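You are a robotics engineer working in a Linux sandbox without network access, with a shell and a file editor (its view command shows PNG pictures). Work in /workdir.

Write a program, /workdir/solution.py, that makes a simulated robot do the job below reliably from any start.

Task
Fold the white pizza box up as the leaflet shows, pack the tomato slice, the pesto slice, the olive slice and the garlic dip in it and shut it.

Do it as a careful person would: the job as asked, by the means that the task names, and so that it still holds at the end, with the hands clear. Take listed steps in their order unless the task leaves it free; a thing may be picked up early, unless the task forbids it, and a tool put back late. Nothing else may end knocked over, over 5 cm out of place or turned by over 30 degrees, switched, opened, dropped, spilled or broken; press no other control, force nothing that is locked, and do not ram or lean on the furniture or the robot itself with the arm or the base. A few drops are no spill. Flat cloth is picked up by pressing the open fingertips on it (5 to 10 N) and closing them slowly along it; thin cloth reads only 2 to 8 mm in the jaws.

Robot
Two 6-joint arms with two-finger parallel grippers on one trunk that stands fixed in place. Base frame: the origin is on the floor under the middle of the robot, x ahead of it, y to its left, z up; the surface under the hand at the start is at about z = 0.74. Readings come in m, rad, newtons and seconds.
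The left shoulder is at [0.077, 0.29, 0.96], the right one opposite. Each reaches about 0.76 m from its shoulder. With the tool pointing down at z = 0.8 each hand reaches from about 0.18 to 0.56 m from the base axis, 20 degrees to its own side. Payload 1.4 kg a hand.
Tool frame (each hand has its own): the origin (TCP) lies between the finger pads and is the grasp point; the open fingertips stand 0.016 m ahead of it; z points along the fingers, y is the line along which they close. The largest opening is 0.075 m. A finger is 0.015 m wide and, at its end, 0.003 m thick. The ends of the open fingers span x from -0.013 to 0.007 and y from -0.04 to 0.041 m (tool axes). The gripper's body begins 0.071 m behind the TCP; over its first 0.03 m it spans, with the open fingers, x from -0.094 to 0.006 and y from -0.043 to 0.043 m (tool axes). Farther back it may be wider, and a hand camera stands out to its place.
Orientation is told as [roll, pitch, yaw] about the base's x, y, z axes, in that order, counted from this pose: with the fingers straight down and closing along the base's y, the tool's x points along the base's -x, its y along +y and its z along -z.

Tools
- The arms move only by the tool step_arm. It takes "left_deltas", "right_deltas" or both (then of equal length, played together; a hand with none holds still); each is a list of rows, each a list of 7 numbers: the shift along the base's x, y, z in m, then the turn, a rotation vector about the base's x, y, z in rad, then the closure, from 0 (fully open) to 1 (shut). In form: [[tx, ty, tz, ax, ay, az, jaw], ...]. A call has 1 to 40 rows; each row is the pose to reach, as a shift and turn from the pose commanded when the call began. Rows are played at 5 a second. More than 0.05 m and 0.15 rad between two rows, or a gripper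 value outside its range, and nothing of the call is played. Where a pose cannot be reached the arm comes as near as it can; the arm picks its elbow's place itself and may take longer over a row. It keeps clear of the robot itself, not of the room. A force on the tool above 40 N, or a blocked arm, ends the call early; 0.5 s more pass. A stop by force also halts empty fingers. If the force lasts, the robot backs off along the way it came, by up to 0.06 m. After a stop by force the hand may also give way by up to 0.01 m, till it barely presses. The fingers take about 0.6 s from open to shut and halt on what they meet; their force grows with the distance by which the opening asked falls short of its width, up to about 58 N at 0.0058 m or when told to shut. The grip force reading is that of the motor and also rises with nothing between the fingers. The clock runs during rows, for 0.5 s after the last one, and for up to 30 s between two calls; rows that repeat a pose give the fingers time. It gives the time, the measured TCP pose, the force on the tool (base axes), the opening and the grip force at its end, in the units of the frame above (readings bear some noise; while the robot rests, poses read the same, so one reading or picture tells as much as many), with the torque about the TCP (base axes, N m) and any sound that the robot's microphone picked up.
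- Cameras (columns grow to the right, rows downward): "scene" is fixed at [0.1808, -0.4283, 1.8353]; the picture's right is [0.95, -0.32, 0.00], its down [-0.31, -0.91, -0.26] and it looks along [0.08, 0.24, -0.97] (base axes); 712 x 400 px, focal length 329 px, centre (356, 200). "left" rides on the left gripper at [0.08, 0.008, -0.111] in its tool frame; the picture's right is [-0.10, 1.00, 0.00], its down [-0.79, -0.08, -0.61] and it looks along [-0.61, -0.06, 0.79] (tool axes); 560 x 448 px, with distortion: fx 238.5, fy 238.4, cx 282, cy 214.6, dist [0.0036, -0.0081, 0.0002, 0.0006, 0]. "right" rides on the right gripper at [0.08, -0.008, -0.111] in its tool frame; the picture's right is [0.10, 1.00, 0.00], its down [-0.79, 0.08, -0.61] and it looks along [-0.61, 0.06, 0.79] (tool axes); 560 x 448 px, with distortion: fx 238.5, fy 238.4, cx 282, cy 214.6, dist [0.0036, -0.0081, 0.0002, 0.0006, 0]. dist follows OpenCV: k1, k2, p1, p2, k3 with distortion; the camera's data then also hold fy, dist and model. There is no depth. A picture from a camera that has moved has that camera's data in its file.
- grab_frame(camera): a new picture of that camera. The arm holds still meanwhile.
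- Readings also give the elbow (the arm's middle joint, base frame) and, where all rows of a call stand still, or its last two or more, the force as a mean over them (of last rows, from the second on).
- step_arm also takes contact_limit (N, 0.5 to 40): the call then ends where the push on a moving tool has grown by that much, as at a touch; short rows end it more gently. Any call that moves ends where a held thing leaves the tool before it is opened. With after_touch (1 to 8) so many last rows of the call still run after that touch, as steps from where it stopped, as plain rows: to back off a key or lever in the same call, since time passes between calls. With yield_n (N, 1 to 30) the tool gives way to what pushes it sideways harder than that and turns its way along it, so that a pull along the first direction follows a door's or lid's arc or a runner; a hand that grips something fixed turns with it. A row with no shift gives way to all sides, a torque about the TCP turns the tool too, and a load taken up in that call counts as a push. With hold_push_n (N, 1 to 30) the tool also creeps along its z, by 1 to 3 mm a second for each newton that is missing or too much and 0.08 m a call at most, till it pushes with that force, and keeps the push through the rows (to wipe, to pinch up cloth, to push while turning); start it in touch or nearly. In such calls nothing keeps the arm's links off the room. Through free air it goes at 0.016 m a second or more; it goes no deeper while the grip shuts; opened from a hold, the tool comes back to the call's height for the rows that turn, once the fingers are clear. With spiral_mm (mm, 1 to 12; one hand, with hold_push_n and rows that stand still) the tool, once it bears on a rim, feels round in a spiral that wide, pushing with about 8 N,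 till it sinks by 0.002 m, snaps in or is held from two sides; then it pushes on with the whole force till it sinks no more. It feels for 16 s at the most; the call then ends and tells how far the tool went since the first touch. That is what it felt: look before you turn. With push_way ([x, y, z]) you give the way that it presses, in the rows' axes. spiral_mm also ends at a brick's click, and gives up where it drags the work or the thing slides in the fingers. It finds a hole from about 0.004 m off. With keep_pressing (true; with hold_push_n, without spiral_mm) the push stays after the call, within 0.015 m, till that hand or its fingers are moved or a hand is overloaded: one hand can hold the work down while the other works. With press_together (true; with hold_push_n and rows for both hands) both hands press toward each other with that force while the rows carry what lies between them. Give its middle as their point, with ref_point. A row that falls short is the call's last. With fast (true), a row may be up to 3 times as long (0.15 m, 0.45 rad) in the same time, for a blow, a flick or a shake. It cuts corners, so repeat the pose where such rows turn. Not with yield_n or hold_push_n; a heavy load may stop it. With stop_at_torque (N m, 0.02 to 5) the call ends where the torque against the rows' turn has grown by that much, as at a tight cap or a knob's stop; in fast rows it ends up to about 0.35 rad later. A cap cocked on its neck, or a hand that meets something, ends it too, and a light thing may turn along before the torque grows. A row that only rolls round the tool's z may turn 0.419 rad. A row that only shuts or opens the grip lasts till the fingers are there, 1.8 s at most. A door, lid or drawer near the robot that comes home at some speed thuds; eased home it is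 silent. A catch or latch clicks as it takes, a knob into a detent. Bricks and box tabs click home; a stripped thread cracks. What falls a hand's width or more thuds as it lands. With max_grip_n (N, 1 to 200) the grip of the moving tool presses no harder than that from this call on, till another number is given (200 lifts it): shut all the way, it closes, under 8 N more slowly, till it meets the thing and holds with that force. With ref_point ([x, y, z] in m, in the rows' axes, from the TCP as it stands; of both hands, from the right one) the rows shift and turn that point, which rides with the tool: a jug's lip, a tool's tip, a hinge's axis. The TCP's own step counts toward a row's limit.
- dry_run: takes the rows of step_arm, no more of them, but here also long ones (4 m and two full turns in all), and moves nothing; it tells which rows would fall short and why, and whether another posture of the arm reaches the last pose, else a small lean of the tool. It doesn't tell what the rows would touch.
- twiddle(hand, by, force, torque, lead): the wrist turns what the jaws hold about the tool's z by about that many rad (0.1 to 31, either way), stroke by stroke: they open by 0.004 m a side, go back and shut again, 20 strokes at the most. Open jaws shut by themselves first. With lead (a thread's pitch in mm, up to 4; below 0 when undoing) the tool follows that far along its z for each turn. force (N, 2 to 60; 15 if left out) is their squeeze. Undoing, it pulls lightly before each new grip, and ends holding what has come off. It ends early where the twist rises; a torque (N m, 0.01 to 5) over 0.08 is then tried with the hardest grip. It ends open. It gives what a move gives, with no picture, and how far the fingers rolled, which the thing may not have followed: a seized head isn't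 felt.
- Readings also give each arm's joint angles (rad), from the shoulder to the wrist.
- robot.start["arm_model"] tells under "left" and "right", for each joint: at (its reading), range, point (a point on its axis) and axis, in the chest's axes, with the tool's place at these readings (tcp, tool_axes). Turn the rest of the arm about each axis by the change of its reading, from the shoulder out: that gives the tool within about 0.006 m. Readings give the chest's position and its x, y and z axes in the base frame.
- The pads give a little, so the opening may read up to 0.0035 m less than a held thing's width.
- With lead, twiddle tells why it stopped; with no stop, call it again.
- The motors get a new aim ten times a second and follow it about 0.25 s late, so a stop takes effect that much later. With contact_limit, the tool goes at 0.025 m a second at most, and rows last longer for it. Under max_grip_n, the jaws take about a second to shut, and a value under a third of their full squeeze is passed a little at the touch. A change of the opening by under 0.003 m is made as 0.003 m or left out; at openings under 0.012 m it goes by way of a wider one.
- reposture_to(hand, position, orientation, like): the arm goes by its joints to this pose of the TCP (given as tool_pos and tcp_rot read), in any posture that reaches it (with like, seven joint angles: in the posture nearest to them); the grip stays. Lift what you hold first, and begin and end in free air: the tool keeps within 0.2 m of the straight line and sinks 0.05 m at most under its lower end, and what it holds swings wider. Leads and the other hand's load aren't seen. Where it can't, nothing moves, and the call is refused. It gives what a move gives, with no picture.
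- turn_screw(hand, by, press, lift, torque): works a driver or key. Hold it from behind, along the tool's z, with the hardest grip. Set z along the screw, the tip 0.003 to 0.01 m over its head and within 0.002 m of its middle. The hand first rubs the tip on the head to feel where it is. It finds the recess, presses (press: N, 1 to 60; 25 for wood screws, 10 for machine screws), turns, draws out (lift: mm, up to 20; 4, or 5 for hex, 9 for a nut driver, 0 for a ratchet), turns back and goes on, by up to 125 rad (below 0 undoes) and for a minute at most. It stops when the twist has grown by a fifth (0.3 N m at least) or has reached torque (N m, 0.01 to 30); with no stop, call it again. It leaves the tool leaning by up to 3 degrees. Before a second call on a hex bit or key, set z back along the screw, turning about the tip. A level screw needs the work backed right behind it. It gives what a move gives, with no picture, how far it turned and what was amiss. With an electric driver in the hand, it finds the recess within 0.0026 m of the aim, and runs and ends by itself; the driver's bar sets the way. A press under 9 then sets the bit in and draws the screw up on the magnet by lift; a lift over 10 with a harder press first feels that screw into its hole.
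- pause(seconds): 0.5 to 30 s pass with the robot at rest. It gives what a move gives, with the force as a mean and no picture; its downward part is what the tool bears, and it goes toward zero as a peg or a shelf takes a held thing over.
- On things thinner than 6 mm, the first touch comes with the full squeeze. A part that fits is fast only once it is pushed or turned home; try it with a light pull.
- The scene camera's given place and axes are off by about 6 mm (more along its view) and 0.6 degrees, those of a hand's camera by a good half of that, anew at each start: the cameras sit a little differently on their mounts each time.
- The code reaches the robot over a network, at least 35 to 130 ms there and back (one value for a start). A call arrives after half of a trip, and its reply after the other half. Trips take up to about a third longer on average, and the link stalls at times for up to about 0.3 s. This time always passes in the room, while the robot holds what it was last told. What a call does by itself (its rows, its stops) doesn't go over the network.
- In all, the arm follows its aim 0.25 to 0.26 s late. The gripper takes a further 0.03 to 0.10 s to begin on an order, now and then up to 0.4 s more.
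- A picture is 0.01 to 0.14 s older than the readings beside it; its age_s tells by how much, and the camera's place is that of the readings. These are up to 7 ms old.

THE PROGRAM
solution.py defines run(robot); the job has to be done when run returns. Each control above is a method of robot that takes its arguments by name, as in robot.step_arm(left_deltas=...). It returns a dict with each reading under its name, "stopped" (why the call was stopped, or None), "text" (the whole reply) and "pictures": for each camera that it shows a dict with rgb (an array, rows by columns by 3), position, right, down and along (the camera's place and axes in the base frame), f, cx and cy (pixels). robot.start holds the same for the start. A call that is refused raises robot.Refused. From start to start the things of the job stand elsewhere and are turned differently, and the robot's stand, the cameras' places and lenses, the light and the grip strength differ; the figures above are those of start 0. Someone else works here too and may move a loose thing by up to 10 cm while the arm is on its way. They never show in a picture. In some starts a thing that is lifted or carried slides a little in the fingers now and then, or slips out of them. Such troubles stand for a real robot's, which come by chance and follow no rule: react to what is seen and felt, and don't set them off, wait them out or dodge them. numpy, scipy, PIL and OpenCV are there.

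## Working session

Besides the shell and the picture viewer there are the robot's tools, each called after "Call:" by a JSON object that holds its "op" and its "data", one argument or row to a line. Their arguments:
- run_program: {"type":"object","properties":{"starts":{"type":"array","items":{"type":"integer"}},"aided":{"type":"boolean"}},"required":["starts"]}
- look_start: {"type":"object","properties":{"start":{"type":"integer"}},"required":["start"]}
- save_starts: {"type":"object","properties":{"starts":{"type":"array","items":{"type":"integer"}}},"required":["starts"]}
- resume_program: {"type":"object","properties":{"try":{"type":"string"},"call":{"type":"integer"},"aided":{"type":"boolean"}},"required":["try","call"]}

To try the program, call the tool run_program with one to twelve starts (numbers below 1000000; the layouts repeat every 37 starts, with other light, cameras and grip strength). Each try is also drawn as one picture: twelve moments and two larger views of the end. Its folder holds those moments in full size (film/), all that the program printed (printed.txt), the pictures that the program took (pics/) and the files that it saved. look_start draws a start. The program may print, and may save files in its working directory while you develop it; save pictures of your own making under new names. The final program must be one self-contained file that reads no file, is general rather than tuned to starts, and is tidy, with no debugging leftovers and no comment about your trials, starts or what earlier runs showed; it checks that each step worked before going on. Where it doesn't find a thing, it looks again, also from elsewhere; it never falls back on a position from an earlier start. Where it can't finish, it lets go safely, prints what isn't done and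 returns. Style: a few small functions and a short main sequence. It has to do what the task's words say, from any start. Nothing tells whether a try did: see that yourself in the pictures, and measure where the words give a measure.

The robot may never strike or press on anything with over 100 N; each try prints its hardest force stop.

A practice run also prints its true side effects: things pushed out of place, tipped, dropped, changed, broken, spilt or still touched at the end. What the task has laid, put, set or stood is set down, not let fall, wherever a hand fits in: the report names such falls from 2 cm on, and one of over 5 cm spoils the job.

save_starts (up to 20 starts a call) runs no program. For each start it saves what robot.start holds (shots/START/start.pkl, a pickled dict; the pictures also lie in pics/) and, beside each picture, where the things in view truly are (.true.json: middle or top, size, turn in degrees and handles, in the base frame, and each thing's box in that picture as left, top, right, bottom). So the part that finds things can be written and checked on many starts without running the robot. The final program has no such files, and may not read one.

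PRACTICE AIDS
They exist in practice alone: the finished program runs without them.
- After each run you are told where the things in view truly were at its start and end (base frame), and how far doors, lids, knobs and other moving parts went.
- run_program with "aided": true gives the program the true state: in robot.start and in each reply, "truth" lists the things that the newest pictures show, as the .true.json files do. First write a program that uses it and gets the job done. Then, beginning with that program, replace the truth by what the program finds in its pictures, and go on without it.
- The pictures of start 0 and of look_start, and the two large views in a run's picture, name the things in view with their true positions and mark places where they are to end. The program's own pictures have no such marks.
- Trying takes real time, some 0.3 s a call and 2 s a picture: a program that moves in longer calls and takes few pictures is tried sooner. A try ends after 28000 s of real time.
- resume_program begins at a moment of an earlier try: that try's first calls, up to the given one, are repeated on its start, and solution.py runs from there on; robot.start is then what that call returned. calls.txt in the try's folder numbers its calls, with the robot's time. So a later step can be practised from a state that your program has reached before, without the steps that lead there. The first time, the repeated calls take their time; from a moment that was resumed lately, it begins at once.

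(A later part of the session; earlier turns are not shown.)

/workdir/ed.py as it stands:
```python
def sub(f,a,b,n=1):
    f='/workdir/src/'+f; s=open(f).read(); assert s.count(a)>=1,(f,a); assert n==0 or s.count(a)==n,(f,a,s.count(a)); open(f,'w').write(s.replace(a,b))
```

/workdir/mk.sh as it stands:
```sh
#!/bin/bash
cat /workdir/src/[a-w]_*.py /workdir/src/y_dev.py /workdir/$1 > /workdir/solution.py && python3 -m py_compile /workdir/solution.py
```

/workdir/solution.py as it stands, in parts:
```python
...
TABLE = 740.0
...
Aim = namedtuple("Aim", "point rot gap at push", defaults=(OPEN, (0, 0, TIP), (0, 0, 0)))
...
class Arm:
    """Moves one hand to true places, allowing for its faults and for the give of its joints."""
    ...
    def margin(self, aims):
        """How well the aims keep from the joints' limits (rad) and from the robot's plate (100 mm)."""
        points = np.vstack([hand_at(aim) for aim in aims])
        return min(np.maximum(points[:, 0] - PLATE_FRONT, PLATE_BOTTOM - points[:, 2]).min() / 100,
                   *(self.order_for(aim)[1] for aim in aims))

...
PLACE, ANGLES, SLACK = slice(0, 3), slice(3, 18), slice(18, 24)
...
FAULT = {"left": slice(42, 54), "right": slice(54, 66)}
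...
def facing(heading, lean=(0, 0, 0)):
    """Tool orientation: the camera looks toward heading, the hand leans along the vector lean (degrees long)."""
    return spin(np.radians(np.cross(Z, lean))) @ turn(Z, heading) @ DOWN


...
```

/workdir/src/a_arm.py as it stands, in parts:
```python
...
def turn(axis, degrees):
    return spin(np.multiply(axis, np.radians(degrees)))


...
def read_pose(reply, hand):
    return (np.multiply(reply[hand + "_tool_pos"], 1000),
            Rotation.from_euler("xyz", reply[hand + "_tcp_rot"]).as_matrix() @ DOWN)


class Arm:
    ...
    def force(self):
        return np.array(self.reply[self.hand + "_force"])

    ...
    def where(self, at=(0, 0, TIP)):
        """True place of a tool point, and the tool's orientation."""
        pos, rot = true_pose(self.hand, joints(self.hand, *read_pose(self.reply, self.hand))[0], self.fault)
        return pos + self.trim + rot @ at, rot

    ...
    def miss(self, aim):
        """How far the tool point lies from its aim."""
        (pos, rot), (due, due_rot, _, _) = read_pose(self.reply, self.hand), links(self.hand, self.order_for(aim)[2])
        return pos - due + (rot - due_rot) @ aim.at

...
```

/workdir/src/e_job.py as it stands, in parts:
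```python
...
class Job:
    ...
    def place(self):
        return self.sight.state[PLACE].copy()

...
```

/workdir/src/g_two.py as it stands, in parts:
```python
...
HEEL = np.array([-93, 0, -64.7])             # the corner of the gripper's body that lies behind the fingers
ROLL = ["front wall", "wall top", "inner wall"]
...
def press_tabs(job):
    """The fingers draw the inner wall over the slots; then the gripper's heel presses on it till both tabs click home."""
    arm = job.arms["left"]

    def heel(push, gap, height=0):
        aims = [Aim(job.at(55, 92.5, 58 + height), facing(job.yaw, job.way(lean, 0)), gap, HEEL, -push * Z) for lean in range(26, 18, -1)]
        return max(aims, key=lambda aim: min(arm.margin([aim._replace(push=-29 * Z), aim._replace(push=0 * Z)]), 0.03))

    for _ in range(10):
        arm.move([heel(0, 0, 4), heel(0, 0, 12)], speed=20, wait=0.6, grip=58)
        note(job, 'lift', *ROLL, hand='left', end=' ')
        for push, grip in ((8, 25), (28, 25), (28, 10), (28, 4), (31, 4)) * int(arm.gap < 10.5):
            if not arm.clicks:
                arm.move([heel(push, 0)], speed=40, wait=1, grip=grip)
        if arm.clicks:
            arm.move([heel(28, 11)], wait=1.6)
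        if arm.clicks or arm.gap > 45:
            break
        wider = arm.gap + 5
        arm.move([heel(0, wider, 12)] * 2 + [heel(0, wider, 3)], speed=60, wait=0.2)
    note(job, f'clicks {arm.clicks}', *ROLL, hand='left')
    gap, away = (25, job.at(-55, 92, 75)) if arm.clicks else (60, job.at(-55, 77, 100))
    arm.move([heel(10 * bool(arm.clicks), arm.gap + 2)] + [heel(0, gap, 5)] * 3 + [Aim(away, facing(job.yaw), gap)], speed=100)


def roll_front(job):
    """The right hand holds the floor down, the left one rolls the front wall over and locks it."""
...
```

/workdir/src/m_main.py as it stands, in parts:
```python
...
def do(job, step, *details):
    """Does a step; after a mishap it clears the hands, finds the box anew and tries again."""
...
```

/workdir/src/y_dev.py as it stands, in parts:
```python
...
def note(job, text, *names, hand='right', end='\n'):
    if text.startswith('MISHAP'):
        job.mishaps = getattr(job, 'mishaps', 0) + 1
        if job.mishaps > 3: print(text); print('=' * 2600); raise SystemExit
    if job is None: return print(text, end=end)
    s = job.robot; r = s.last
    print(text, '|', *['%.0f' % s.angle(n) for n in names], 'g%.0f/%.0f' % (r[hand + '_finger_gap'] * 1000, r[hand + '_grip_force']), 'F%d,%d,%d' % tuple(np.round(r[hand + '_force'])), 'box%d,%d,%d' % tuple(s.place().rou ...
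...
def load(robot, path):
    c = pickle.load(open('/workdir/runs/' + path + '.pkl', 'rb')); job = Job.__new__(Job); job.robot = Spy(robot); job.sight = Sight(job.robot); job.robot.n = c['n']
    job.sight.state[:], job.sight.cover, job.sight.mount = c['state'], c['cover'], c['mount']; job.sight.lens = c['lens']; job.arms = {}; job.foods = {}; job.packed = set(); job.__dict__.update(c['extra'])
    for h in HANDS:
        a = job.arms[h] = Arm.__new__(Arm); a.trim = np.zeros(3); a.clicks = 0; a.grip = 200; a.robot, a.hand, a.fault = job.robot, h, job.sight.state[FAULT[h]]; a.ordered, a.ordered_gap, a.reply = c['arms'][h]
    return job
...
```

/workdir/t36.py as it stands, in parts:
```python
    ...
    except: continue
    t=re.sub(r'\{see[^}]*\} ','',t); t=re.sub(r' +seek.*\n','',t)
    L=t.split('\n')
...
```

Call:
{"op": "resume_program", "data": {
  "try": "089_start122",
  "call": 325,
  "aided": true
}}

```text
start 122: the program ran to its end; ended at 923 s after 43 calls; force stops 3, the hardest at 40 N; side effects: none; picture: runs/101_start122/film.png
truly, at the start (base frame, m): white pizza box middle [0.489, -0.209, 0.741], turned -178.0 degrees; tomato slice middle [0.404, 0.312, 0.749], turned 76.0 degrees; white pizza box inside top [0.489, -0.211, 0.743], turned -178.0 degrees; pesto slice middle [0.407, 0.156, 0.749], turned -32.0 degrees; olive slice middle [0.286, -0.09, 0.749], turned -174.0 degrees; garlic dip middle [0.585, 0.104, 0.751], turned -164.0 degrees; white pizza box right front ear middle [0.366, -0.092, 0.741], turned to -0.0 degrees (shut 90.0, open 0.0); white pizza box right side middle [0.371, -0.214, 0.741], turned to 0.0 degrees (shut 90.0, open 0.0); white pizza box front wall middle [0.484, -0.086, 0.741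], turned to -0.0 degrees (shut 90.0, open 0.0); white pizza box wall top middle [0.483, -0.056, 0.741], turned to -0.0 degrees (shut 90.0, open 0.0); white pizza box inner wall middle [0.482, -0.027, 0.741], turned to -0.0 degrees (shut 90.0, open 0.0); white pizza box right back ear middle [0.376, -0.337, 0.741], turned to 0.0 degrees (shut 90.0, open 0.0); white pizza box back wall middle [0.494, -0.333, 0.741], turned to -0.0 degrees (shut 90.0, open 0.0); white pizza box left front ear middle [0.602, -0.082, 0.741], turned to -0.0 degrees (shut 90.0, open 0.0); white pizza box left side middle [0.607, -0.205, 0.741], turned to 0.0 degrees (shut 90.0, open 0.0); white pizza box right lid wing middle [0.391, -0.458, 0.741], turned to 0.0 degrees (shut 90.0, open 0.0)
truly, at the end (base frame, m): white pizza box middle [0.398, -0.092, 0.742], turned -177.0 degrees; tomato slice middle [0.408, 0.256, 0.749], turned 11.0 degrees; white pizza box inside top [0.398, -0.094, 0.743], turned -177.0 degrees; pesto slice middle [0.563, 0.257, 0.749], turned 12.0 degrees; olive slice middle [0.484, 0.256, 0.749], turned -168.0 degrees; garlic dip middle [0.329, 0.256, 0.751], turned 178.0 degrees; white pizza box wall top middle [0.394, 0.001, 0.795], turned to 83.1 degrees (shut 90.0, open 0.0); white pizza box inner wall middle [0.394, -0.003, 0.769], turned to 96.1 degrees (shut 90.0, open 0.0); white pizza box front wall middle [0.393, 0.005, 0.768], turned to 89.5 degrees (shut 90.0, open 0.0); white pizza box right front ear middle [0.331, -0.002, 0.769], turned to 89.6 degrees (shut 90.0, open 0.0); white pizza box right side middle [0.306, -0.096, 0.768], turned to 89.0 degrees (shut 90.0, open 0.0); white pizza box left side middle [0.49, -0.088, 0.768], turned to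 89.0 degrees (shut 90.0, open 0.0); white pizza box right lid wing middle [0.301, -0.342, 0.742], turned to 0.1 degrees (shut 90.0, open 0.0); white pizza box lid middle [0.409, -0.333, 0.741], turned to 0.1 degrees (shut 90.0, open 0.0); white pizza box lid flap middle [0.414, -0.447, 0.742], turned to 0.0 degrees (shut 90.0, open 0.0); white pizza box right back ear middle [0.305, -0.218, 0.768], turned to -12.1 degrees (shut 90.0, open 0.0)
truly, parts that move: white pizza box right front ear turns from 90 (shut) to 0 (open) degrees: -0 at the start, -27.8 to 144.2 on the way, 89.6 at the end; white pizza box right side turns from 90 (shut) to 0 (open) degrees: 0 at the start, 0 to 148.2 on the way, 89 at the end; white pizza box front wall turns from 90 (shut) to 0 (open) degrees: -0 at the start, -0.2 to 90.6 on the way, 89.5 at the end; white pizza box wall top turns from 90 (shut) to 0 (open) degrees: -0 at the start, -0 to 83.1 on the way, 83.1 at the end; white pizza box inner wall turns from 90 (shut) to 0 (open) degrees: -0 at the start, -0 to 122.3 on the way, 96.1 at the end; white pizza box right back ear turns from 90 (shut) to 0 (open) degrees: 0 at the start, -28.1 to 0.1 on the way, -12.1 at the end; white pizza box back wall turns from 90 (shut) to 0 (open) degrees: -0 at the start, -0.5 to 0.2 on the way, -0.2 at the end; white pizza box left front ear turns from 90 (shut) to 0 (open) degrees: -0 at the start, -9.6 to 153 on the way, 89.6 at the end
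================================================================================================================================================================================================================================================================================================================================================================================================================================================================================================================================================================================================================================================================================================================================================================================================================================================================================================================================================================================================================================================================================================================================================================================================================================================================================================================================================================================================================================================================================================================================================================================================================================================================================================================================================================================================================================================================================================================================================================================================================================================================================================================================================================================================================================================================================================================================================================================================================================================================================================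===================================================================================================
```

```bash
cd /workdir && sed -E 's/\{see[^}]*\} //g' runs/101_start122/printed.txt | cut -c1-330 | head -40
```

```text
hold -0.6 [-0.2 -0.  -0.7]   heel [56.  87.2 68.9] miss [10.3  0.1 -0.9] lean 26 push 0.0 est [389.1 -97.4   2. ] | 91 57 122 g8/51 F3,2,-1 box398,-92,2 
lift | 91 57 122 g8/51 F3,2,-1 box398,-92,2 
  heel [55.4 88.1 63.4] miss [10.   0.7  6.9] lean 26 push -8.0 est [389.1 -97.4   2. ] | 90 59 120 g8/28 F9,1,18 box398,-92,2 
  heel [52.3 90.9 53.3] miss [7.6 2.6 0.1] lean 26 push -28.0 est [389.1 -97.4   2. ] | 90 60 119 g9/26 F15,2,30 box398,-92,2 
[! 338  heard: click, click]   heel [52.5 89.1 50.3] miss [ 6.3  1.6 -2.9] lean 26 push -28.0 est [389.1 -97.4   2. ] | 90 80 100 g9/10 F8,3,26 box398,-92,3 
  heel [55.1 89.3 57.1] miss [9.  2.  3.9] lean 26 push -28.0 est [389.1 -97.4   2. ] | 90 78 101 g12/0 F2,-1,2 box398,-92,3 
clicks 2 | 90 78 101 g12/0 F2,-1,2 box398,-92,3 
-> [89, 88, 92] | 90 78 101 g75/0 F1,0,1 box398,-92,3 
== roll_front call 348 t 888
hold 0.5 [0.8 1.3 0.1] press 15 | 90 78 101 g4/1 F1,-2,16 box398,-92,3 
left 15 | 90 78 101 g4/0 F1,-1,0 box398,-92,3 
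hold 1.4 [-1.4  0.5 -0.3] press 24 | 90 78 101 g4/1 F0,0,26 box398,-92,3 
left 24 | 90 78 101 g4/0 F0,0,-2 box398,-92,3 
hold 1.9 [-1.7  1.6 -1.1] press 31 | 90 82 97 g3/0 F0,0,29 box398,-92,3 
left 31 | 90 83 96 g3/0 F-1,1,-2 box398,-92,3 
==========================================================================================================================================================================================================================================================================================================================================
```

```bash
cd /workdir && cat > x24.py <<'EOF'


def run(robot):
    job = load(robot, '089_start122/ck_fold_front_earnear')
    arm = job.arms['left']
    _move = arm.move
    def move(aims, **kw):
        ok = _move(aims, **kw)
        if np.allclose(aims[-1].at, HEEL):
            p, rot = arm.where(HEEL)
            b = job.robot.place()
            local = turn(Z, -b[2]) @ (p - (b[0], b[1], 740))
            note(job, f'  heel {local} miss {arm.miss(aims[-1])} ordered-read {arm.ordered[0] - read_pose(arm.reply, "left")[0]} push {aims[-1].push[2]}', *ROLL, hand='left')
            print('      ', [l[:200] for l in arm.reply['text'].split('\n') if not l.startswith(('left_', 'right_', 'chest'))])
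        return ok
    arm.move = move
    do(job, roll_front)
    print('=' * 2600)
EOF
./mk.sh x24.py; head -c 300 runs/089_start122/printed.txt >/dev/null; grep -o 'force on the tool[^]]*' runs/089_start122/printed.txt | head; grep -o '\[! [0-9]* [^]]*force[^]]*' runs/089_start122/printed.txt
```

```text
force on the tool passed its limit at 40 N 
force on the tool passed its limit at 40 N 
force on the tool passed its limit at 40 N 
[! 134  4 (right hand): the force on the tool passed its limit at 40 N 
[! 163  2 (right hand): the force on the tool passed its limit at 40 N 
[! 190  3 (right hand): the force on the tool passed its limit at 40 N 
```

Call:
{"op": "resume_program", "data": {
  "try": "089_start122",
  "call": 325,
  "aided": true
}}

```text
start 122: the program ran to its end; ended at 888 s after 22 calls; force stops 0; side effects: none; picture: runs/102_start122/film.png
truly, at the start (base frame, m): white pizza box middle [0.489, -0.209, 0.741], turned -178.0 degrees; tomato slice middle [0.404, 0.312, 0.749], turned 76.0 degrees; white pizza box inside top [0.489, -0.211, 0.743], turned -178.0 degrees; pesto slice middle [0.407, 0.156, 0.749], turned -32.0 degrees; olive slice middle [0.286, -0.09, 0.749], turned -174.0 degrees; garlic dip middle [0.585, 0.104, 0.751], turned -164.0 degrees; white pizza box right front ear middle [0.366, -0.092, 0.741], turned to -0.0 degrees (shut 90.0, open 0.0); white pizza box right side middle [0.371, -0.214, 0.741], turned to 0.0 degrees (shut 90.0, open 0.0); white pizza box front wall middle [0.484, -0.086, 0.741], turned to -0.0 degrees (shut 90.0, open 0.0); white pizza box wall top middle [0.483, -0.056, 0.741], turned to -0.0 degrees (shut 90.0, open 0.0); white pizza box inner wall middle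 [0.482, -0.027, 0.741], turned to -0.0 degrees (shut 90.0, open 0.0); white pizza box right back ear middle [0.376, -0.337, 0.741], turned to 0.0 degrees (shut 90.0, open 0.0); white pizza box back wall middle [0.494, -0.333, 0.741], turned to -0.0 degrees (shut 90.0, open 0.0); white pizza box left front ear middle [0.602, -0.082, 0.741], turned to -0.0 degrees (shut 90.0, open 0.0); white pizza box left side middle [0.607, -0.205, 0.741], turned to 0.0 degrees (shut 90.0, open 0.0); white pizza box right lid wing middle [0.391, -0.458, 0.741], turned to 0.0 degrees (shut 90.0, open 0.0)
truly, at the end (base frame, m): white pizza box middle [0.398, -0.092, 0.741], turned -177.0 degrees; tomato slice middle [0.408, 0.256, 0.749], turned 11.0 degrees; white pizza box inside top [0.398, -0.094, 0.743], turned -177.0 degrees; pesto slice middle [0.563, 0.257, 0.749], turned 12.0 degrees; olive slice middle [0.484, 0.256, 0.749], turned -168.0 degrees; garlic dip middle [0.329, 0.256, 0.751], turned 178.0 degrees; white pizza box wall top middle [0.394, 0.001, 0.795], turned to 78.7 degrees (shut 90.0, open 0.0); white pizza box inner wall middle [0.394, -0.003, 0.77], turned to 100.3 degrees (shut 90.0, open 0.0); white pizza box front wall middle [0.394, 0.004, 0.768], turned to 89.6 degrees (shut 90.0, open 0.0); white pizza box left front ear middle [0.456, 0.004, 0.769], turned to 89.6 degrees (shut 90.0, open 0.0); white pizza box right front ear middle [0.331, -0.002, 0.769], turned to 89.6 degrees (shut 90.0, open 0.0); white pizza box left side middle [0.49, -0.088, 0.768], turned to 88.8 degrees (shut 90.0, open 0.0); white pizza box right side middle [0.306, -0.097, 0.768], turned to 88.8 degrees (shut 90.0, open 0.0); white pizza box left back ear middle [0.495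, -0.211, 0.768], turned to 0.2 degrees (shut 90.0, open 0.0); white pizza box back wall middle [0.403, -0.216, 0.742], turned to 0.1 degrees (shut 90.0, open 0.0); white pizza box right back ear middle [0.305, -0.219, 0.768], turned to -12.1 degrees (shut 90.0, open 0.0)
truly, parts that move: white pizza box right front ear turns from 90 (shut) to 0 (open) degrees: -0 at the start, -0 to 90 on the way, 89.6 at the end; white pizza box right side turns from 90 (shut) to 0 (open) degrees: 0 at the start, 0 to 88.8 on the way, 88.8 at the end; white pizza box front wall turns from 90 (shut) to 0 (open) degrees: -0 at the start, -0 to 90.5 on the way, 89.6 at the end; white pizza box wall top turns from 90 (shut) to 0 (open) degrees: -0 at the start, -0 to 80.2 on the way, 78.7 at the end; white pizza box inner wall turns from 90 (shut) to 0 (open) degrees: -0 at the start, -0 to 121.6 on the way, 100.3 at the end; white pizza box right back ear turns from 90 (shut) to 0 (open) degrees: 0 at the start, -12.1 to 0 on the way, -12.1 at the end; white pizza box back wall turns from 90 (shut) to 0 (open) degrees: -0 at the start, -0 to 0.2 on the way, 0.1 at the end; white pizza box left front ear turns from 90 (shut) to 0 (open) degrees: -0 at the start, -0 to 90.7 on the way, 89.6 at the end
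================================================================================================================================================================================================================================================================================================================================================================================================================================================================================================================================================================================================================================================================================================================================================================================================================================================================================================================================================================================================================================================================================================================================================================================================================================================================================================================================================================================================================================================================================================================================================================================================================================================================================================================================================================================================================================================================================================================================================================================================================================================================================================================================================================================================================================================================================================================================================================================================================================================================================================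===================================================================================================
```

```bash
cd /workdir && sed -E 's/\{see[^}]*\} //g' runs/102_start122/printed.txt | cut -c1-430 | head -40
```

```text
hold -0.8 [ 0.3  0.1 -0.5]   heel [56.5 88.  68.7] miss [10.7 -0.3 -1. ] ordered-read [-11.9   0.2   6.7] push 0.0 | 90 58 122 g8/42 F2,2,0 box398,-93,2 
       ['time: 860.8', "left joints allow a turn about the tool's z of: [2.793, -1.396]", 'stops so far: 3, the hardest at 40 N']
lift | 90 58 122 g8/42 F2,2,0 box398,-93,2 
  heel [55.6 88.4 63.5] miss [10.2  0.   7. ] ordered-read [-11.1   0.7  -9.5] push -8.0 | 90 59 120 g8/28 F8,1,18 box398,-93,2 
       ['time: 863.0', "left joints allow a turn about the tool's z of: [2.793, -1.396]", 'stops so far: 3, the hardest at 40 N']
  heel [52.3 90.  52.9] miss [ 7.7  1.6 -0.3] ordered-read [ -8.9   0.6 -20.8] push -28.0 | 90 60 119 g9/29 F14,4,30 box398,-92,2 
       ['time: 865.1', "left joints allow a turn about the tool's z of: [2.793, -1.396]", 'stops so far: 3, the hardest at 40 N']
[! 338  heard: click, click]   heel [53.4 88.7 50.6] miss [ 7.2  1.2 -2.5] ordered-read [ -8.5   1.1 -18.2] push -28.0 | 90 80 100 g9/9 F8,2,24 box398,-92,3 
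       ['time: 866.9', "left joints allow a turn about the tool's z of: [2.793, -1.396]", 'heard: click, click', 'stops so far: 3, the hardest at 40 N']
  heel [56.4 88.2 57.3] miss [10.3  0.9  4.2] ordered-read [-11.9   2.2 -23.5] push -28.0 | 90 79 100 g13/0 F-2,2,1 box398,-92,3 
       ['time: 870.7', "left joints allow a turn about the tool's z of: [0.524, -1.396]", 'stops so far: 3, the hardest at 40 N']
clicks 2 | 90 79 100 g13/0 F-2,2,1 box398,-92,3 
-> [89, 88, 92] | 90 79 100 g75/0 F2,1,1 box398,-92,3 
== roll_front call 347 t 888
==============================================================================================================================================================================================================================================================================================================================================================================================================================================
```

```bash
cd /workdir && python3 - <<'EOF'
from ed import sub
sub('g_two.py', """        if arm.clicks:
            arm.move([heel(28, 11)], wait=1.6)
        if arm.clicks or arm.gap > 45:
            break
        wider = arm.gap + 5
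        arm.move([heel(0, wider, 12)] * 2 + [heel(0, wider, 3)], speed=60, wait=0.2)
""", """        if arm.clicks or arm.gap > 45:
            break
        wider = arm.gap + 5
        arm.move([heel(0, wider, 12)] * 2 + [heel(0, wider, 3)], speed=60, wait=0.2)
    for _ in range(3 * bool(arm.clicks)):
        arm.move([heel(28, 11)], speed=40, wait=1.6)
        if arm.force[2] > 15:
            break
        arm.ordered = read_pose(arm.reply, "left")           # the robot eased off as the fingers let go
""")
EOF
./mk.sh x24.py
```

```text
(no output)
```

Call:
{"op": "resume_program", "data": {
  "try": "089_start122",
  "call": 325,
  "aided": true
}}

```text
start 122: the program ran to its end; ended at 895 s after 26 calls; force stops 1, the hardest at 45 N; side effects: none; picture: runs/103_start122/film.png
truly, at the start (base frame, m): white pizza box middle [0.489, -0.209, 0.741], turned -178.0 degrees; tomato slice middle [0.404, 0.312, 0.749], turned 76.0 degrees; white pizza box inside top [0.489, -0.211, 0.743], turned -178.0 degrees; pesto slice middle [0.407, 0.156, 0.749], turned -32.0 degrees; olive slice middle [0.286, -0.09, 0.749], turned -174.0 degrees; garlic dip middle [0.585, 0.104, 0.751], turned -164.0 degrees; white pizza box right front ear middle [0.366, -0.092, 0.741], turned to -0.0 degrees (shut 90.0, open 0.0); white pizza box right side middle [0.371, -0.214, 0.741], turned to 0.0 degrees (shut 90.0, open 0.0); white pizza box front wall middle [0.484, -0.086, 0.741], turned to -0.0 degrees (shut 90.0, open 0.0); white pizza box wall top middle [0.483, -0.056, 0.741], turned to -0.0 degrees (shut 90.0, open 0.0); white pizza box inner wall middle [0.482, -0.027, 0.741], turned to -0.0 degrees (shut 90.0, open 0.0); white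 pizza box right back ear middle [0.376, -0.337, 0.741], turned to 0.0 degrees (shut 90.0, open 0.0); white pizza box back wall middle [0.494, -0.333, 0.741], turned to -0.0 degrees (shut 90.0, open 0.0); white pizza box left front ear middle [0.602, -0.082, 0.741], turned to -0.0 degrees (shut 90.0, open 0.0); white pizza box left side middle [0.607, -0.205, 0.741], turned to 0.0 degrees (shut 90.0, open 0.0); white pizza box right lid wing middle [0.391, -0.458, 0.741], turned to 0.0 degrees (shut 90.0, open 0.0)
truly, at the end (base frame, m): white pizza box middle [0.397, -0.092, 0.741], turned -178.0 degrees; tomato slice middle [0.408, 0.256, 0.749], turned 11.0 degrees; white pizza box inside top [0.397, -0.093, 0.743], turned -178.0 degrees; pesto slice middle [0.563, 0.257, 0.749], turned 12.0 degrees; olive slice middle [0.484, 0.256, 0.749], turned -168.0 degrees; garlic dip middle [0.329, 0.256, 0.751], turned 178.0 degrees; white pizza box wall top middle [0.393, 0.002, 0.795], turned to 89.8 degrees (shut 90.0, open 0.0); white pizza box inner wall middle [0.393, -0.002, 0.768], turned to 89.4 degrees (shut 90.0, open 0.0); white pizza box front wall middle [0.393, 0.005, 0.768], turned to 89.5 degrees (shut 90.0, open 0.0); white pizza box left front ear middle [0.456, 0.004, 0.768], turned to 89.6 degrees (shut 90.0, open 0.0); white pizza box right front ear middle [0.331, -0.001, 0.768], turned to 89.6 degrees (shut 90.0, open 0.0); white pizza box left side middle [0.489, -0.088, 0.768], turned to 89.3 degrees (shut 90.0, open 0.0); white pizza box right side middle [0.305, -0.095, 0.768], turned to 89.3 degrees (shut 90.0, open 0.0); white pizza box left back ear middle [0.494, -0.21, 0.768], turned to 0.2 degrees (shut 90.0, open 0.0); white pizza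 box back wall middle [0.402, -0.215, 0.742], turned to 0.0 degrees (shut 90.0, open 0.0); white pizza box right back ear middle [0.304, -0.217, 0.768], turned to -12.1 degrees (shut 90.0, open 0.0)
truly, parts that move: white pizza box right front ear turns from 90 (shut) to 0 (open) degrees: -0 at the start, -0 to 90 on the way, 89.6 at the end; white pizza box right side turns from 90 (shut) to 0 (open) degrees: 0 at the start, 0 to 89.3 on the way, 89.3 at the end; white pizza box front wall turns from 90 (shut) to 0 (open) degrees: -0 at the start, -0 to 90.5 on the way, 89.5 at the end; white pizza box wall top turns from 90 (shut) to 0 (open) degrees: -0 at the start, -0 to 90.5 on the way, 89.8 at the end; white pizza box inner wall turns from 90 (shut) to 0 (open) degrees: -0 at the start, -0 to 121.9 on the way, 89.4 at the end; white pizza box right back ear turns from 90 (shut) to 0 (open) degrees: 0 at the start, -12.1 to 0 on the way, -12.1 at the end; white pizza box back wall turns from 90 (shut) to 0 (open) degrees: -0 at the start, -0 to 0.1 on the way, 0 at the end; white pizza box left front ear turns from 90 (shut) to 0 (open) degrees: -0 at the start, -0 to 90.7 on the way, 89.6 at the end
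================================================================================================================================================================================================================================================================================================================================================================================================================================================================================================================================================================================================================================================================================================================================================================================================================================================================================================================================================================================================================================================================================================================================================================================================================================================================================================================================================================================================================================================================================================================================================================================================================================================================================================================================================================================================================================================================================================================================================================================================================================================================================================================================================================================================================================================================================================================================================================================================================================================================================================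===================================================================================================
```

```bash
cd /workdir && sed -E 's/\{see[^}]*\} //g' runs/103_start122/printed.txt | grep -v "^   *\['time" | cut -c1-230 | head -40
```

```text
hold -0.8 [ 0.3 -0.6 -0.3]   heel [57.6 87.4 69.9] miss [11.8 -0.7  0.1] ordered-read [-13.1   0.6   5.9] push 0.0 | 90 57 122 g8/45 F1,4,0 box398,-93,2 
lift | 90 57 122 g8/45 F1,4,0 box398,-93,2 
  heel [56.1 88.9 64.5] miss [10.6  0.5  8. ] ordered-read [-11.6   0.7 -10. ] push -8.0 | 90 59 120 g8/28 F9,2,19 box398,-93,2 
  heel [53.2 90.  53.4] miss [8.6 1.7 0.2] ordered-read [ -9.8   1.1 -20.8] push -28.0 | 90 60 119 g9/27 F17,1,31 box398,-92,2 
[! 338  heard: click, click]   heel [53.2 88.7 50.4] miss [ 7.   1.1 -2.8] ordered-read [ -8.2   1.6 -18. ] push -28.0 | 90 80 100 g9/8 F7,3,26 box398,-92,3 
  heel [56.4 89.3 57.2] miss [10.3  2.1  4.1] ordered-read [-11.7   1.7 -23.7] push -28.0 | 90 79 100 g13/0 F0,0,0 box398,-92,3 
[! 340  5 (left hand): the force on the tool passed its limit at 45 N ]   heel [54.8 87.6 54.1] miss [ 9.2 -0.8  1.2] ordered-read [0. 0. 0.] push -28.0 | 90 90 89 g11/0 F-2,3,6 box397,-92,2 
  heel [52.  88.5 48.4] miss [ 6.4 -0.1 -4.6] ordered-read [ -8.3   0.3 -12.3] push -28.0 | 90 90 89 g11/0 F4,0,27 box397,-92,2 
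clicks 2 | 90 90 89 g11/0 F4,0,27 box397,-92,2 
-> [89, 88, 92] | 90 90 89 g75/0 F1,0,-1 box397,-92,2 
== roll_front call 351 t 895
======================================================================================================================================================================================================================================
```

```bash
cd /workdir && python3 - <<'EOF'
from ed import sub
sub('g_two.py', """    for _ in range(3 * bool(arm.clicks)):
        arm.move([heel(28, 11)], speed=40, wait=1.6)
""", """    for push in (28, 21, 21) if arm.clicks else ():
        arm.move([heel(push, 11)], speed=25, wait=1.6)
""")
EOF
./mk.sh x24.py
```

```text
(no output)
```

Call:
{"op": "resume_program", "data": {
  "try": "089_start122",
  "call": 325,
  "aided": true
}}

```text
start 122: the program ran to its end; ended at 895 s after 26 calls; force stops 1, the hardest at 46 N; side effects: none; picture: runs/104_start122/film.png
truly, at the start (base frame, m): white pizza box middle [0.489, -0.209, 0.741], turned -178.0 degrees; tomato slice middle [0.404, 0.312, 0.749], turned 76.0 degrees; white pizza box inside top [0.489, -0.211, 0.743], turned -178.0 degrees; pesto slice middle [0.407, 0.156, 0.749], turned -32.0 degrees; olive slice middle [0.286, -0.09, 0.749], turned -174.0 degrees; garlic dip middle [0.585, 0.104, 0.751], turned -164.0 degrees; white pizza box right front ear middle [0.366, -0.092, 0.741], turned to -0.0 degrees (shut 90.0, open 0.0); white pizza box right side middle [0.371, -0.214, 0.741], turned to 0.0 degrees (shut 90.0, open 0.0); white pizza box front wall middle [0.484, -0.086, 0.741], turned to -0.0 degrees (shut 90.0, open 0.0); white pizza box wall top middle [0.483, -0.056, 0.741], turned to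 -0.0 degrees (shut 90.0, open 0.0); white pizza box inner wall middle [0.482, -0.027, 0.741], turned to -0.0 degrees (shut 90.0, open 0.0); white pizza box right back ear middle [0.376, -0.337, 0.741], turned to 0.0 degrees (shut 90.0, open 0.0); white pizza box back wall middle [0.494, -0.333, 0.741], turned to -0.0 degrees (shut 90.0, open 0.0); white pizza box left front ear middle [0.602, -0.082, 0.741], turned to -0.0 degrees (shut 90.0, open 0.0); white pizza box left side middle [0.607, -0.205, 0.741], turned to 0.0 degrees (shut 90.0, open 0.0); white pizza box right lid wing middle [0.391, -0.458, 0.741], turned to 0.0 degrees (shut 90.0, open 0.0)
truly, at the end (base frame, m): white pizza box middle [0.398, -0.092, 0.741], turned -178.0 degrees; tomato slice middle [0.408, 0.256, 0.749], turned 11.0 degrees; white pizza box inside top [0.398, -0.094, 0.743], turned -178.0 degrees; pesto slice middle [0.563, 0.257, 0.749], turned 12.0 degrees; olive slice middle [0.484, 0.256, 0.749], turned -168.0 degrees; garlic dip middle [0.329, 0.256, 0.751], turned 178.0 degrees; white pizza box wall top middle [0.394, 0.002, 0.795], turned to 89.2 degrees (shut 90.0, open 0.0); white pizza box inner wall middle [0.394, -0.002, 0.769], turned to 90.1 degrees (shut 90.0, open 0.0); white pizza box front wall middle [0.394, 0.005, 0.768], turned to 89.5 degrees (shut 90.0, open 0.0); white pizza box left front ear middle [0.456, 0.004, 0.768], turned to 89.6 degrees (shut 90.0, open 0.0); white pizza box right front ear middle [0.331, -0.001, 0.768], turned to 89.6 degrees (shut 90.0, open 0.0); white pizza box left side middle [0.489, -0.088, 0.768], turned to 89.3 degrees (shut 90.0, open 0.0); white pizza box right side middle [0.306, -0.096, 0.768], turned to 89.3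 degrees (shut 90.0, open 0.0); white pizza box left back ear middle [0.495, -0.21, 0.768], turned to 0.2 degrees (shut 90.0, open 0.0); white pizza box back wall middle [0.403, -0.215, 0.742], turned to 0.1 degrees (shut 90.0, open 0.0); white pizza box right back ear middle [0.305, -0.218, 0.768], turned to -12.1 degrees (shut 90.0, open 0.0)
truly, parts that move: white pizza box right front ear turns from 90 (shut) to 0 (open) degrees: -0 at the start, -0 to 90 on the way, 89.6 at the end; white pizza box right side turns from 90 (shut) to 0 (open) degrees: 0 at the start, 0 to 89.3 on the way, 89.3 at the end; white pizza box front wall turns from 90 (shut) to 0 (open) degrees: -0 at the start, -0 to 90.5 on the way, 89.5 at the end; white pizza box wall top turns from 90 (shut) to 0 (open) degrees: -0 at the start, -0 to 89.4 on the way, 89.2 at the end; white pizza box inner wall turns from 90 (shut) to 0 (open) degrees: -0 at the start, -0 to 121.8 on the way, 90.1 at the end; white pizza box right back ear turns from 90 (shut) to 0 (open) degrees: 0 at the start, -12.1 to 0 on the way, -12.1 at the end; white pizza box back wall turns from 90 (shut) to 0 (open) degrees: -0 at the start, -0 to 0.1 on the way, 0.1 at the end; white pizza box left front ear turns from 90 (shut) to 0 (open) degrees: -0 at the start, -0 to 90.7 on the way, 89.6 at the end
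================================================================================================================================================================================================================================================================================================================================================================================================================================================================================================================================================================================================================================================================================================================================================================================================================================================================================================================================================================================================================================================================================================================================================================================================================================================================================================================================================================================================================================================================================================================================================================================================================================================================================================================================================================================================================================================================================================================================================================================================================================================================================================================================================================================================================================================================================================================================================================================================================================================================================================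===================================================================================================
```

```bash
cd /workdir && sed -E 's/\{see[^}]*\} //g' runs/104_start122/printed.txt | grep -v "^   *\['time" | cut -c1-230 | head -40
```

```text
hold -0.4 [ 0.4  0.1 -0.2]   heel [56.3 88.1 69.3] miss [10.6 -0.1 -0.5] ordered-read [-11.7  -0.1   6.2] push 0.0 | 90 58 122 g8/44 F1,3,0 box398,-93,2 
lift | 90 58 122 g8/44 F1,3,0 box398,-93,2 
  heel [55.2 88.9 63.8] miss [9.7 0.6 7.3] ordered-read [-10.6  -0.   -9.8] push -8.0 | 90 59 120 g8/28 F10,0,18 box398,-93,2 
  heel [52.2 90.6 53.7] miss [7.6 2.4 0.5] ordered-read [ -8.8  -0.  -21.3] push -28.0 | 90 60 119 g9/27 F16,2,28 box398,-92,2 
[! 338  heard: click, click]   heel [52.4 88.8 50.5] miss [ 6.3  1.3 -2.7] ordered-read [ -7.5   0.7 -18.1] push -28.0 | 90 81 100 g9/9 F10,2,27 box398,-92,3 
  heel [56.4 88.7 57.1] miss [10.3  1.5  4. ] ordered-read [-11.8   0.8 -23.6] push -28.0 | 90 80 100 g13/0 F-1,0,1 box398,-92,3 
[! 340  6 (left hand): the force on the tool passed its limit at 46 N ]   heel [53.4 87.3 54.8] miss [ 8.6 -0.8  0.6] ordered-read [0. 0. 0.] push -21.0 | 90 89 90 g11/0 F-2,3,4 box398,-92,2 
  heel [51.  87.8 50.9] miss [ 6.1 -0.4 -3.4] ordered-read [-7.7 -0.2 -8.3] push -21.0 | 90 89 90 g12/1 F5,0,21 box398,-92,2 
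clicks 2 | 90 89 90 g12/1 F5,0,21 box398,-92,2 
-> [89, 88, 92] | 90 89 90 g75/0 F-2,-2,0 box398,-92,2 
== roll_front call 351 t 895
======================================================================================================================================================================================================================================
```

```bash
cd /workdir && python3 - <<'EOF'
from ed import sub
sub('g_two.py', """    for push in (28, 21, 21) if arm.clicks else ():
        arm.move([heel(push, 11)], speed=25, wait=1.6)
        if arm.force[2] > 15:
            break
        arm.ordered = read_pose(arm.reply, "left")           # the robot eased off as the fingers let go
""", """    for push in (28, 29, 30) if arm.clicks else ():
        arm.move([heel(push, 11)], speed=25, wait=1.6)
        if arm.force[2] > 15:
            break
""")
EOF
./mk.sh x24.py
```

```text
(no output)
```

Call:
{"op": "resume_program", "data": {
  "try": "089_start122",
  "call": 325,
  "aided": true
}}

```text
start 122: the program ran to its end; ended at 889 s after 22 calls; force stops 0; side effects: none; picture: runs/105_start122/film.png
truly, at the start (base frame, m): white pizza box middle [0.489, -0.209, 0.741], turned -178.0 degrees; tomato slice middle [0.404, 0.312, 0.749], turned 76.0 degrees; white pizza box inside top [0.489, -0.211, 0.743], turned -178.0 degrees; pesto slice middle [0.407, 0.156, 0.749], turned -32.0 degrees; olive slice middle [0.286, -0.09, 0.749], turned -174.0 degrees; garlic dip middle [0.585, 0.104, 0.751], turned -164.0 degrees; white pizza box right front ear middle [0.366, -0.092, 0.741], turned to -0.0 degrees (shut 90.0, open 0.0); white pizza box right side middle [0.371, -0.214, 0.741], turned to 0.0 degrees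 (shut 90.0, open 0.0); white pizza box front wall middle [0.484, -0.086, 0.741], turned to -0.0 degrees (shut 90.0, open 0.0); white pizza box wall top middle [0.483, -0.056, 0.741], turned to -0.0 degrees (shut 90.0, open 0.0); white pizza box inner wall middle [0.482, -0.027, 0.741], turned to -0.0 degrees (shut 90.0, open 0.0); white pizza box right back ear middle [0.376, -0.337, 0.741], turned to 0.0 degrees (shut 90.0, open 0.0); white pizza box back wall middle [0.494, -0.333, 0.741], turned to -0.0 degrees (shut 90.0, open 0.0); white pizza box left front ear middle [0.602, -0.082, 0.741], turned to -0.0 degrees (shut 90.0, open 0.0); white pizza box left side middle [0.607, -0.205, 0.741], turned to 0.0 degrees (shut 90.0, open 0.0); white pizza box right lid wing middle [0.391, -0.458, 0.741], turned to 0.0 degrees (shut 90.0, open 0.0)
truly, at the end (base frame, m): white pizza box middle [0.398, -0.092, 0.741], turned -177.0 degrees; tomato slice middle [0.408, 0.256, 0.749], turned 11.0 degrees; white pizza box inside top [0.398, -0.094, 0.743], turned -177.0 degrees; pesto slice middle [0.563, 0.257, 0.749], turned 12.0 degrees; olive slice middle [0.484, 0.256, 0.749], turned -168.0 degrees; garlic dip middle [0.329, 0.256, 0.751], turned 178.0 degrees; white pizza box wall top middle [0.394, 0.001, 0.795], turned to 86.2 degrees (shut 90.0, open 0.0); white pizza box inner wall middle [0.394, -0.003, 0.769], turned to 93.0 degrees (shut 90.0, open 0.0); white pizza box front wall middle [0.394, 0.004, 0.768], turned to 89.5 degrees (shut 90.0, open 0.0); white pizza box left front ear middle [0.456, 0.004, 0.768], turned to 89.6 degrees (shut 90.0, open 0.0); white pizza box right front ear middle [0.331, -0.002, 0.768], turned to 89.6 degrees (shut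 90.0, open 0.0); white pizza box left side middle [0.49, -0.088, 0.768], turned to 89.1 degrees (shut 90.0, open 0.0); white pizza box right side middle [0.306, -0.096, 0.768], turned to 89.1 degrees (shut 90.0, open 0.0); white pizza box left back ear middle [0.495, -0.211, 0.768], turned to 0.2 degrees (shut 90.0, open 0.0); white pizza box back wall middle [0.403, -0.216, 0.742], turned to 0.1 degrees (shut 90.0, open 0.0); white pizza box right back ear middle [0.305, -0.218, 0.768], turned to -12.1 degrees (shut 90.0, open 0.0)
truly, parts that move: white pizza box right front ear turns from 90 (shut) to 0 (open) degrees: -0 at the start, -0 to 90 on the way, 89.6 at the end; white pizza box right side turns from 90 (shut) to 0 (open) degrees: 0 at the start, 0 to 89.1 on the way, 89.1 at the end; white pizza box front wall turns from 90 (shut) to 0 (open) degrees: -0 at the start, -0 to 90.5 on the way, 89.5 at the end; white pizza box wall top turns from 90 (shut) to 0 (open) degrees: -0 at the start, -0 to 86.3 on the way, 86.2 at the end; white pizza box inner wall turns from 90 (shut) to 0 (open) degrees: -0 at the start, -0 to 122.1 on the way, 93 at the end; white pizza box right back ear turns from 90 (shut) to 0 (open) degrees: 0 at the start, -12.1 to 0 on the way, -12.1 at the end; white pizza box back wall turns from 90 (shut) to 0 (open) degrees: -0 at the start, -0 to 0.1 on the way, 0.1 at the end; white pizza box left front ear turns from 90 (shut) to 0 (open) degrees: -0 at the start, -0 to 90.7 on the way, 89.6 at the end
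================================================================================================================================================================================================================================================================================================================================================================================================================================================================================================================================================================================================================================================================================================================================================================================================================================================================================================================================================================================================================================================================================================================================================================================================================================================================================================================================================================================================================================================================================================================================================================================================================================================================================================================================================================================================================================================================================================================================================================================================================================================================================================================================================================================================================================================================================================================================================================================================================================================================================================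===================================================================================================
```

```bash
cd /workdir && sed -E 's/\{see[^}]*\} //g' runs/105_start122/printed.txt | grep -v "^   *\['time" | cut -c1-230 | head -40
```

```text
hold -0.6 [ 0.1  0.  -0.1]   heel [56.6 87.  68.2] miss [10.9 -0.3 -1.6] ordered-read [-12.1   0.4   7.6] push 0.0 | 90 57 122 g8/53 F6,-2,-1 box398,-92,2 
lift | 90 57 122 g8/53 F6,-2,-1 box398,-92,2 
  heel [55.9 87.6 62.6] miss [10.5  0.1  6.2] ordered-read [-11.4   1.   -8.6] push -8.0 | 90 59 120 g8/29 F8,1,17 box398,-92,2 
  heel [52.5 90.  51.8] miss [ 7.9  1.6 -1.3] ordered-read [ -9.    0.9 -19.8] push -28.0 | 90 60 119 g9/27 F15,3,29 box398,-92,2 
[! 338  heard: click, click]   heel [51.8 89.6 50.3] miss [ 7.2  1.  -2.8] ordered-read [ -8.5   1.3 -17.2] push -28.0 | 90 81 100 g9/8 F7,1,24 box398,-92,2 
  heel [56.3 88.5 57. ] miss [10.2  1.2  3.9] ordered-read [-11.7   1.8 -22.9] push -28.0 | 90 79 100 g12/0 F-2,2,1 box398,-92,3 
  heel [53.4 87.9 49.5] miss [ 7.3  0.2 -3.4] ordered-read [ -8.9   1.3 -16.2] push -29.0 | 90 86 93 g12/0 F1,2,26 box398,-92,3 
clicks 2 | 90 86 93 g12/0 F1,2,26 box398,-92,3 
-> [89, 88, 92] | 90 86 93 g75/0 F-1,-1,-1 box398,-92,3 
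== roll_front call 347 t 889
======================================================================================================================================================================================================================================
```

```bash
cd /workdir && python3 - <<'EOF'
from ed import sub
sub('g_two.py', """    for push in (28, 29, 30) if arm.clicks else ():
        arm.move([heel(push, 11)], speed=25, wait=1.6)
        if arm.force[2] > 15:
            break
""", """    for push in (28, 32) if arm.clicks else ():              # the robot may ease off while the fingers open
        arm.move([heel(push, 11)], wait=1.2)
""")
sub('g_two.py', "aim._replace(push=-29 * Z)", "aim._replace(push=-32 * Z)")
EOF
./mk.sh x24.py; cat > t41.py <<'EOF'
import runpy, numpy as np
g = runpy.run_path('solution.py'); globals().update(g)
class R: start=None
for ck in ('089_start122', '089_start113', '089_start89', '089_start126', '089_start112', '089_start117', '089_start130', '089_start91'):
    c = pickle.load(open(f'runs/{ck}/ck_fold_front_earnear.pkl', 'rb'))
    arm = Arm.__new__(Arm); arm.hand='left'; arm.fault=c['state'][FAULT['left']]; arm.trim=np.zeros(3)
    place = c['state'][PLACE]
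    def m(place):
        at = lambda x,y,z: np.r_[place[:2], TABLE] + turn(Z, place[2]) @ (x,y,z)
        out=[]
        for lean in range(26, 18, -1):
            aim = Aim(at(55, 92.5, 58), facing(place[2], turn(Z, place[2]) @ (lean,0,0)), 0, HEEL, -32*Z)
            out.append(min(arm.margin([aim, aim._replace(push=0*Z)]), 0.03))
        i = int(np.argmax(out)); return '%d:%.3f' % (26-i, out[i])
    print(ck, place, m(place), '|', [m(np.array([x, -92, 2.])) for x in (374, 386, 398, 404)], [m(np.array([386, y, 2.])) for y in (-104, -80)])
EOF
python3 t41.py; for s in 89 126; do sed -E 's/\{see[^}]*\} //g' runs/089_start$s/printed.txt | grep -A6 'fold_front_earnear' | cut -c1-400; done
```

```text
089_start122 [389.2 -97.4   2. ] 26:0.030 | ['26:0.030', '26:0.030', '26:0.030', '26:0.030'] ['26:0.030', '26:0.030']
089_start113 [392.  -92.1   0.6] 26:0.030 | ['26:0.030', '26:0.030', '26:0.030', '26:0.030'] ['26:0.030', '26:0.030']
089_start89 [ 389.6 -100.6    2.3] 26:0.030 | ['26:0.030', '26:0.030', '26:0.030', '26:0.030'] ['26:0.030', '26:0.030']
089_start126 [390.6 -98.    1.5] 26:0.030 | ['26:0.030', '26:0.030', '26:0.030', '26:0.030'] ['26:0.030', '26:0.030']
089_start112 [385.5 -94.1   1.5] 26:0.030 | ['26:0.030', '26:0.030', '26:0.030', '25:0.030'] ['26:0.030', '26:0.030']
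089_start117 [389.7 -93.    2. ] 26:0.030 | ['26:0.030', '26:0.030', '25:0.030', '24:0.030'] ['26:0.030', '26:0.030']
089_start130 [389.1 -94.2   0.1] 26:0.030 | ['26:0.030', '26:0.030', '26:0.030', '26:0.030'] ['26:0.030', '26:0.030']
089_start91 [388.6 -90.6   1.3] 26:0.030 | ['26:0.030', '26:0.030', '26:0.030', '26:0.030'] ['26:0.030', '26:0.030']
== fold_front_earnear call 322 t 822
hold 0.1 [ 1.2 -0.9 -0. ] lift | 91 56 123 g8/49 F-1,1,-4 box400,-106,2 
[! 336  heard: click, click] [! 337  left hand out of reach, approached as far as the arm can: row 1 (row 1: the arm can't take that pose from this posture; short by 0.0 m and 0.052 rad)]    seek right 9/302 -> 178/366 [ 9.9 29.9 -3.7]
-> [90, 88, 92] | 90 79 100 g75/0 F1,1,1 box409,-77,-2 
== roll_front call 346 t 881
shifted [386.4 -93.1   2.1] | g75/0 F1,0,0 box398,-98,1 
hold 1.9 [ 0.9 -2.1  0.7] far back ear miss [ 5.  -1.3  2.8] | 152 89 g0/38 F-1,-1,1 box398,-98,1 
== fold_front_earnear call 302 t 776
hold -0.8 [-0.3  0.7  0.2] lift | 91 57 122 g8/47 F-1,2,-5 box400,-103,1 
[! 316  heard: click, click] [! 317  left hand out of reach, approached as far as the arm can: row 1 (row 1: the arm can't take that pose from this posture; short by 0.0 m and 0.052 rad)]    seek right 6/238 -> 128/252 [ 9.9 29.5 -3.2]
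-> [89, 88, 92] | 90 80 99 g75/0 F2,2,0 box409,-74,-3 
== roll_front call 325 t 832
shifted [390.6 -87.6   2.5] | g75/0 F-2,0,0 box400,-93,2 
hold 1.1 [ 1.6 -0.6 -0. ] far back ear miss [6.6 0.7 2.5] | 152 89 g0/39 F-1,-1,0 box400,-93,2 
```

```bash
cd /workdir && python3 - <<'EOF'
from ed import sub
sub('g_two.py', """    for push in (28, 32) if arm.clicks else ():              # the robot may ease off while the fingers open
        arm.move([heel(push, 11)], wait=1.2)
""", """    if arm.clicks:
        for aim in (heel(0, 0, 3), heel(0, 11, 3), heel(32, 11)):
            arm.move([aim], speed=30, wait=1.2, grip=4)
""")
EOF
./mk.sh x24.py
```

```text
(no output)
```

Call:
{"op": "resume_program", "data": {
  "try": "089_start122",
  "call": 325,
  "aided": true
}}

```text
start 122: the program ran to its end; ended at 893 s after 24 calls; force stops 0; side effects: none; picture: runs/106_start122/film.png
truly, at the start (base frame, m): white pizza box middle [0.489, -0.209, 0.741], turned -178.0 degrees; tomato slice middle [0.404, 0.312, 0.749], turned 76.0 degrees; white pizza box inside top [0.489, -0.211, 0.743], turned -178.0 degrees; pesto slice middle [0.407, 0.156, 0.749], turned -32.0 degrees; olive slice middle [0.286, -0.09, 0.749], turned -174.0 degrees; garlic dip middle [0.585, 0.104, 0.751], turned -164.0 degrees; white pizza box right front ear middle [0.366, -0.092, 0.741], turned to -0.0 degrees (shut 90.0, open 0.0); white pizza box right side middle [0.371, -0.214, 0.741], turned to 0.0 degrees (shut 90.0, open 0.0); white pizza box front wall middle [0.484, -0.086, 0.741], turned to -0.0 degrees (shut 90.0, open 0.0); white pizza box wall top middle [0.483, -0.056, 0.741], turned to -0.0 degrees (shut 90.0, open 0.0); white pizza box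 inner wall middle [0.482, -0.027, 0.741], turned to -0.0 degrees (shut 90.0, open 0.0); white pizza box right back ear middle [0.376, -0.337, 0.741], turned to 0.0 degrees (shut 90.0, open 0.0); white pizza box back wall middle [0.494, -0.333, 0.741], turned to -0.0 degrees (shut 90.0, open 0.0); white pizza box left front ear middle [0.602, -0.082, 0.741], turned to -0.0 degrees (shut 90.0, open 0.0); white pizza box left side middle [0.607, -0.205, 0.741], turned to 0.0 degrees (shut 90.0, open 0.0); white pizza box right lid wing middle [0.391, -0.458, 0.741], turned to 0.0 degrees (shut 90.0, open 0.0)
truly, at the end (base frame, m): white pizza box middle [0.398, -0.092, 0.741], turned -177.0 degrees; tomato slice middle [0.408, 0.256, 0.749], turned 11.0 degrees; white pizza box inside top [0.398, -0.094, 0.743], turned -177.0 degrees; pesto slice middle [0.563, 0.257, 0.749], turned 12.0 degrees; olive slice middle [0.484, 0.256, 0.749], turned -168.0 degrees; garlic dip middle [0.329, 0.256, 0.751], turned 178.0 degrees; white pizza box wall top middle [0.394, 0.001, 0.795], turned to 86.4 degrees (shut 90.0, open 0.0); white pizza box inner wall middle [0.394, -0.003, 0.769], turned to 92.8 degrees (shut 90.0, open 0.0); white pizza box front wall middle [0.394, 0.004, 0.768], turned to 89.5 degrees (shut 90.0, open 0.0); white pizza box left front ear middle [0.456, 0.004, 0.768], turned to 89.6 degrees (shut 90.0, open 0.0); white pizza box right front ear middle [0.331, -0.002, 0.768], turned to 89.6 degrees (shut 90.0, open 0.0); white pizza box left side middle [0.49, -0.088, 0.768], turned to 89.2 degrees (shut 90.0, open 0.0); white pizza box right side middle [0.306, -0.097, 0.768], turned to 89.2 degrees (shut 90.0, open 0.0); white pizza box left back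 ear middle [0.495, -0.211, 0.768], turned to 0.2 degrees (shut 90.0, open 0.0); white pizza box back wall middle [0.403, -0.216, 0.742], turned to 0.1 degrees (shut 90.0, open 0.0); white pizza box right back ear middle [0.305, -0.219, 0.768], turned to -12.1 degrees (shut 90.0, open 0.0)
truly, parts that move: white pizza box right front ear turns from 90 (shut) to 0 (open) degrees: -0 at the start, -0 to 90 on the way, 89.6 at the end; white pizza box right side turns from 90 (shut) to 0 (open) degrees: 0 at the start, 0 to 89.2 on the way, 89.2 at the end; white pizza box front wall turns from 90 (shut) to 0 (open) degrees: -0 at the start, -0 to 90.5 on the way, 89.5 at the end; white pizza box wall top turns from 90 (shut) to 0 (open) degrees: -0 at the start, -0 to 87.4 on the way, 86.4 at the end; white pizza box inner wall turns from 90 (shut) to 0 (open) degrees: -0 at the start, -0 to 122 on the way, 92.8 at the end; white pizza box right back ear turns from 90 (shut) to 0 (open) degrees: 0 at the start, -12.1 to 0 on the way, -12.1 at the end; white pizza box back wall turns from 90 (shut) to 0 (open) degrees: -0 at the start, -0 to 0.1 on the way, 0.1 at the end; white pizza box left front ear turns from 90 (shut) to 0 (open) degrees: -0 at the start, -0 to 90.7 on the way, 89.6 at the end
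================================================================================================================================================================================================================================================================================================================================================================================================================================================================================================================================================================================================================================================================================================================================================================================================================================================================================================================================================================================================================================================================================================================================================================================================================================================================================================================================================================================================================================================================================================================================================================================================================================================================================================================================================================================================================================================================================================================================================================================================================================================================================================================================================================================================================================================================================================================================================================================================================================================================================================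===================================================================================================
```

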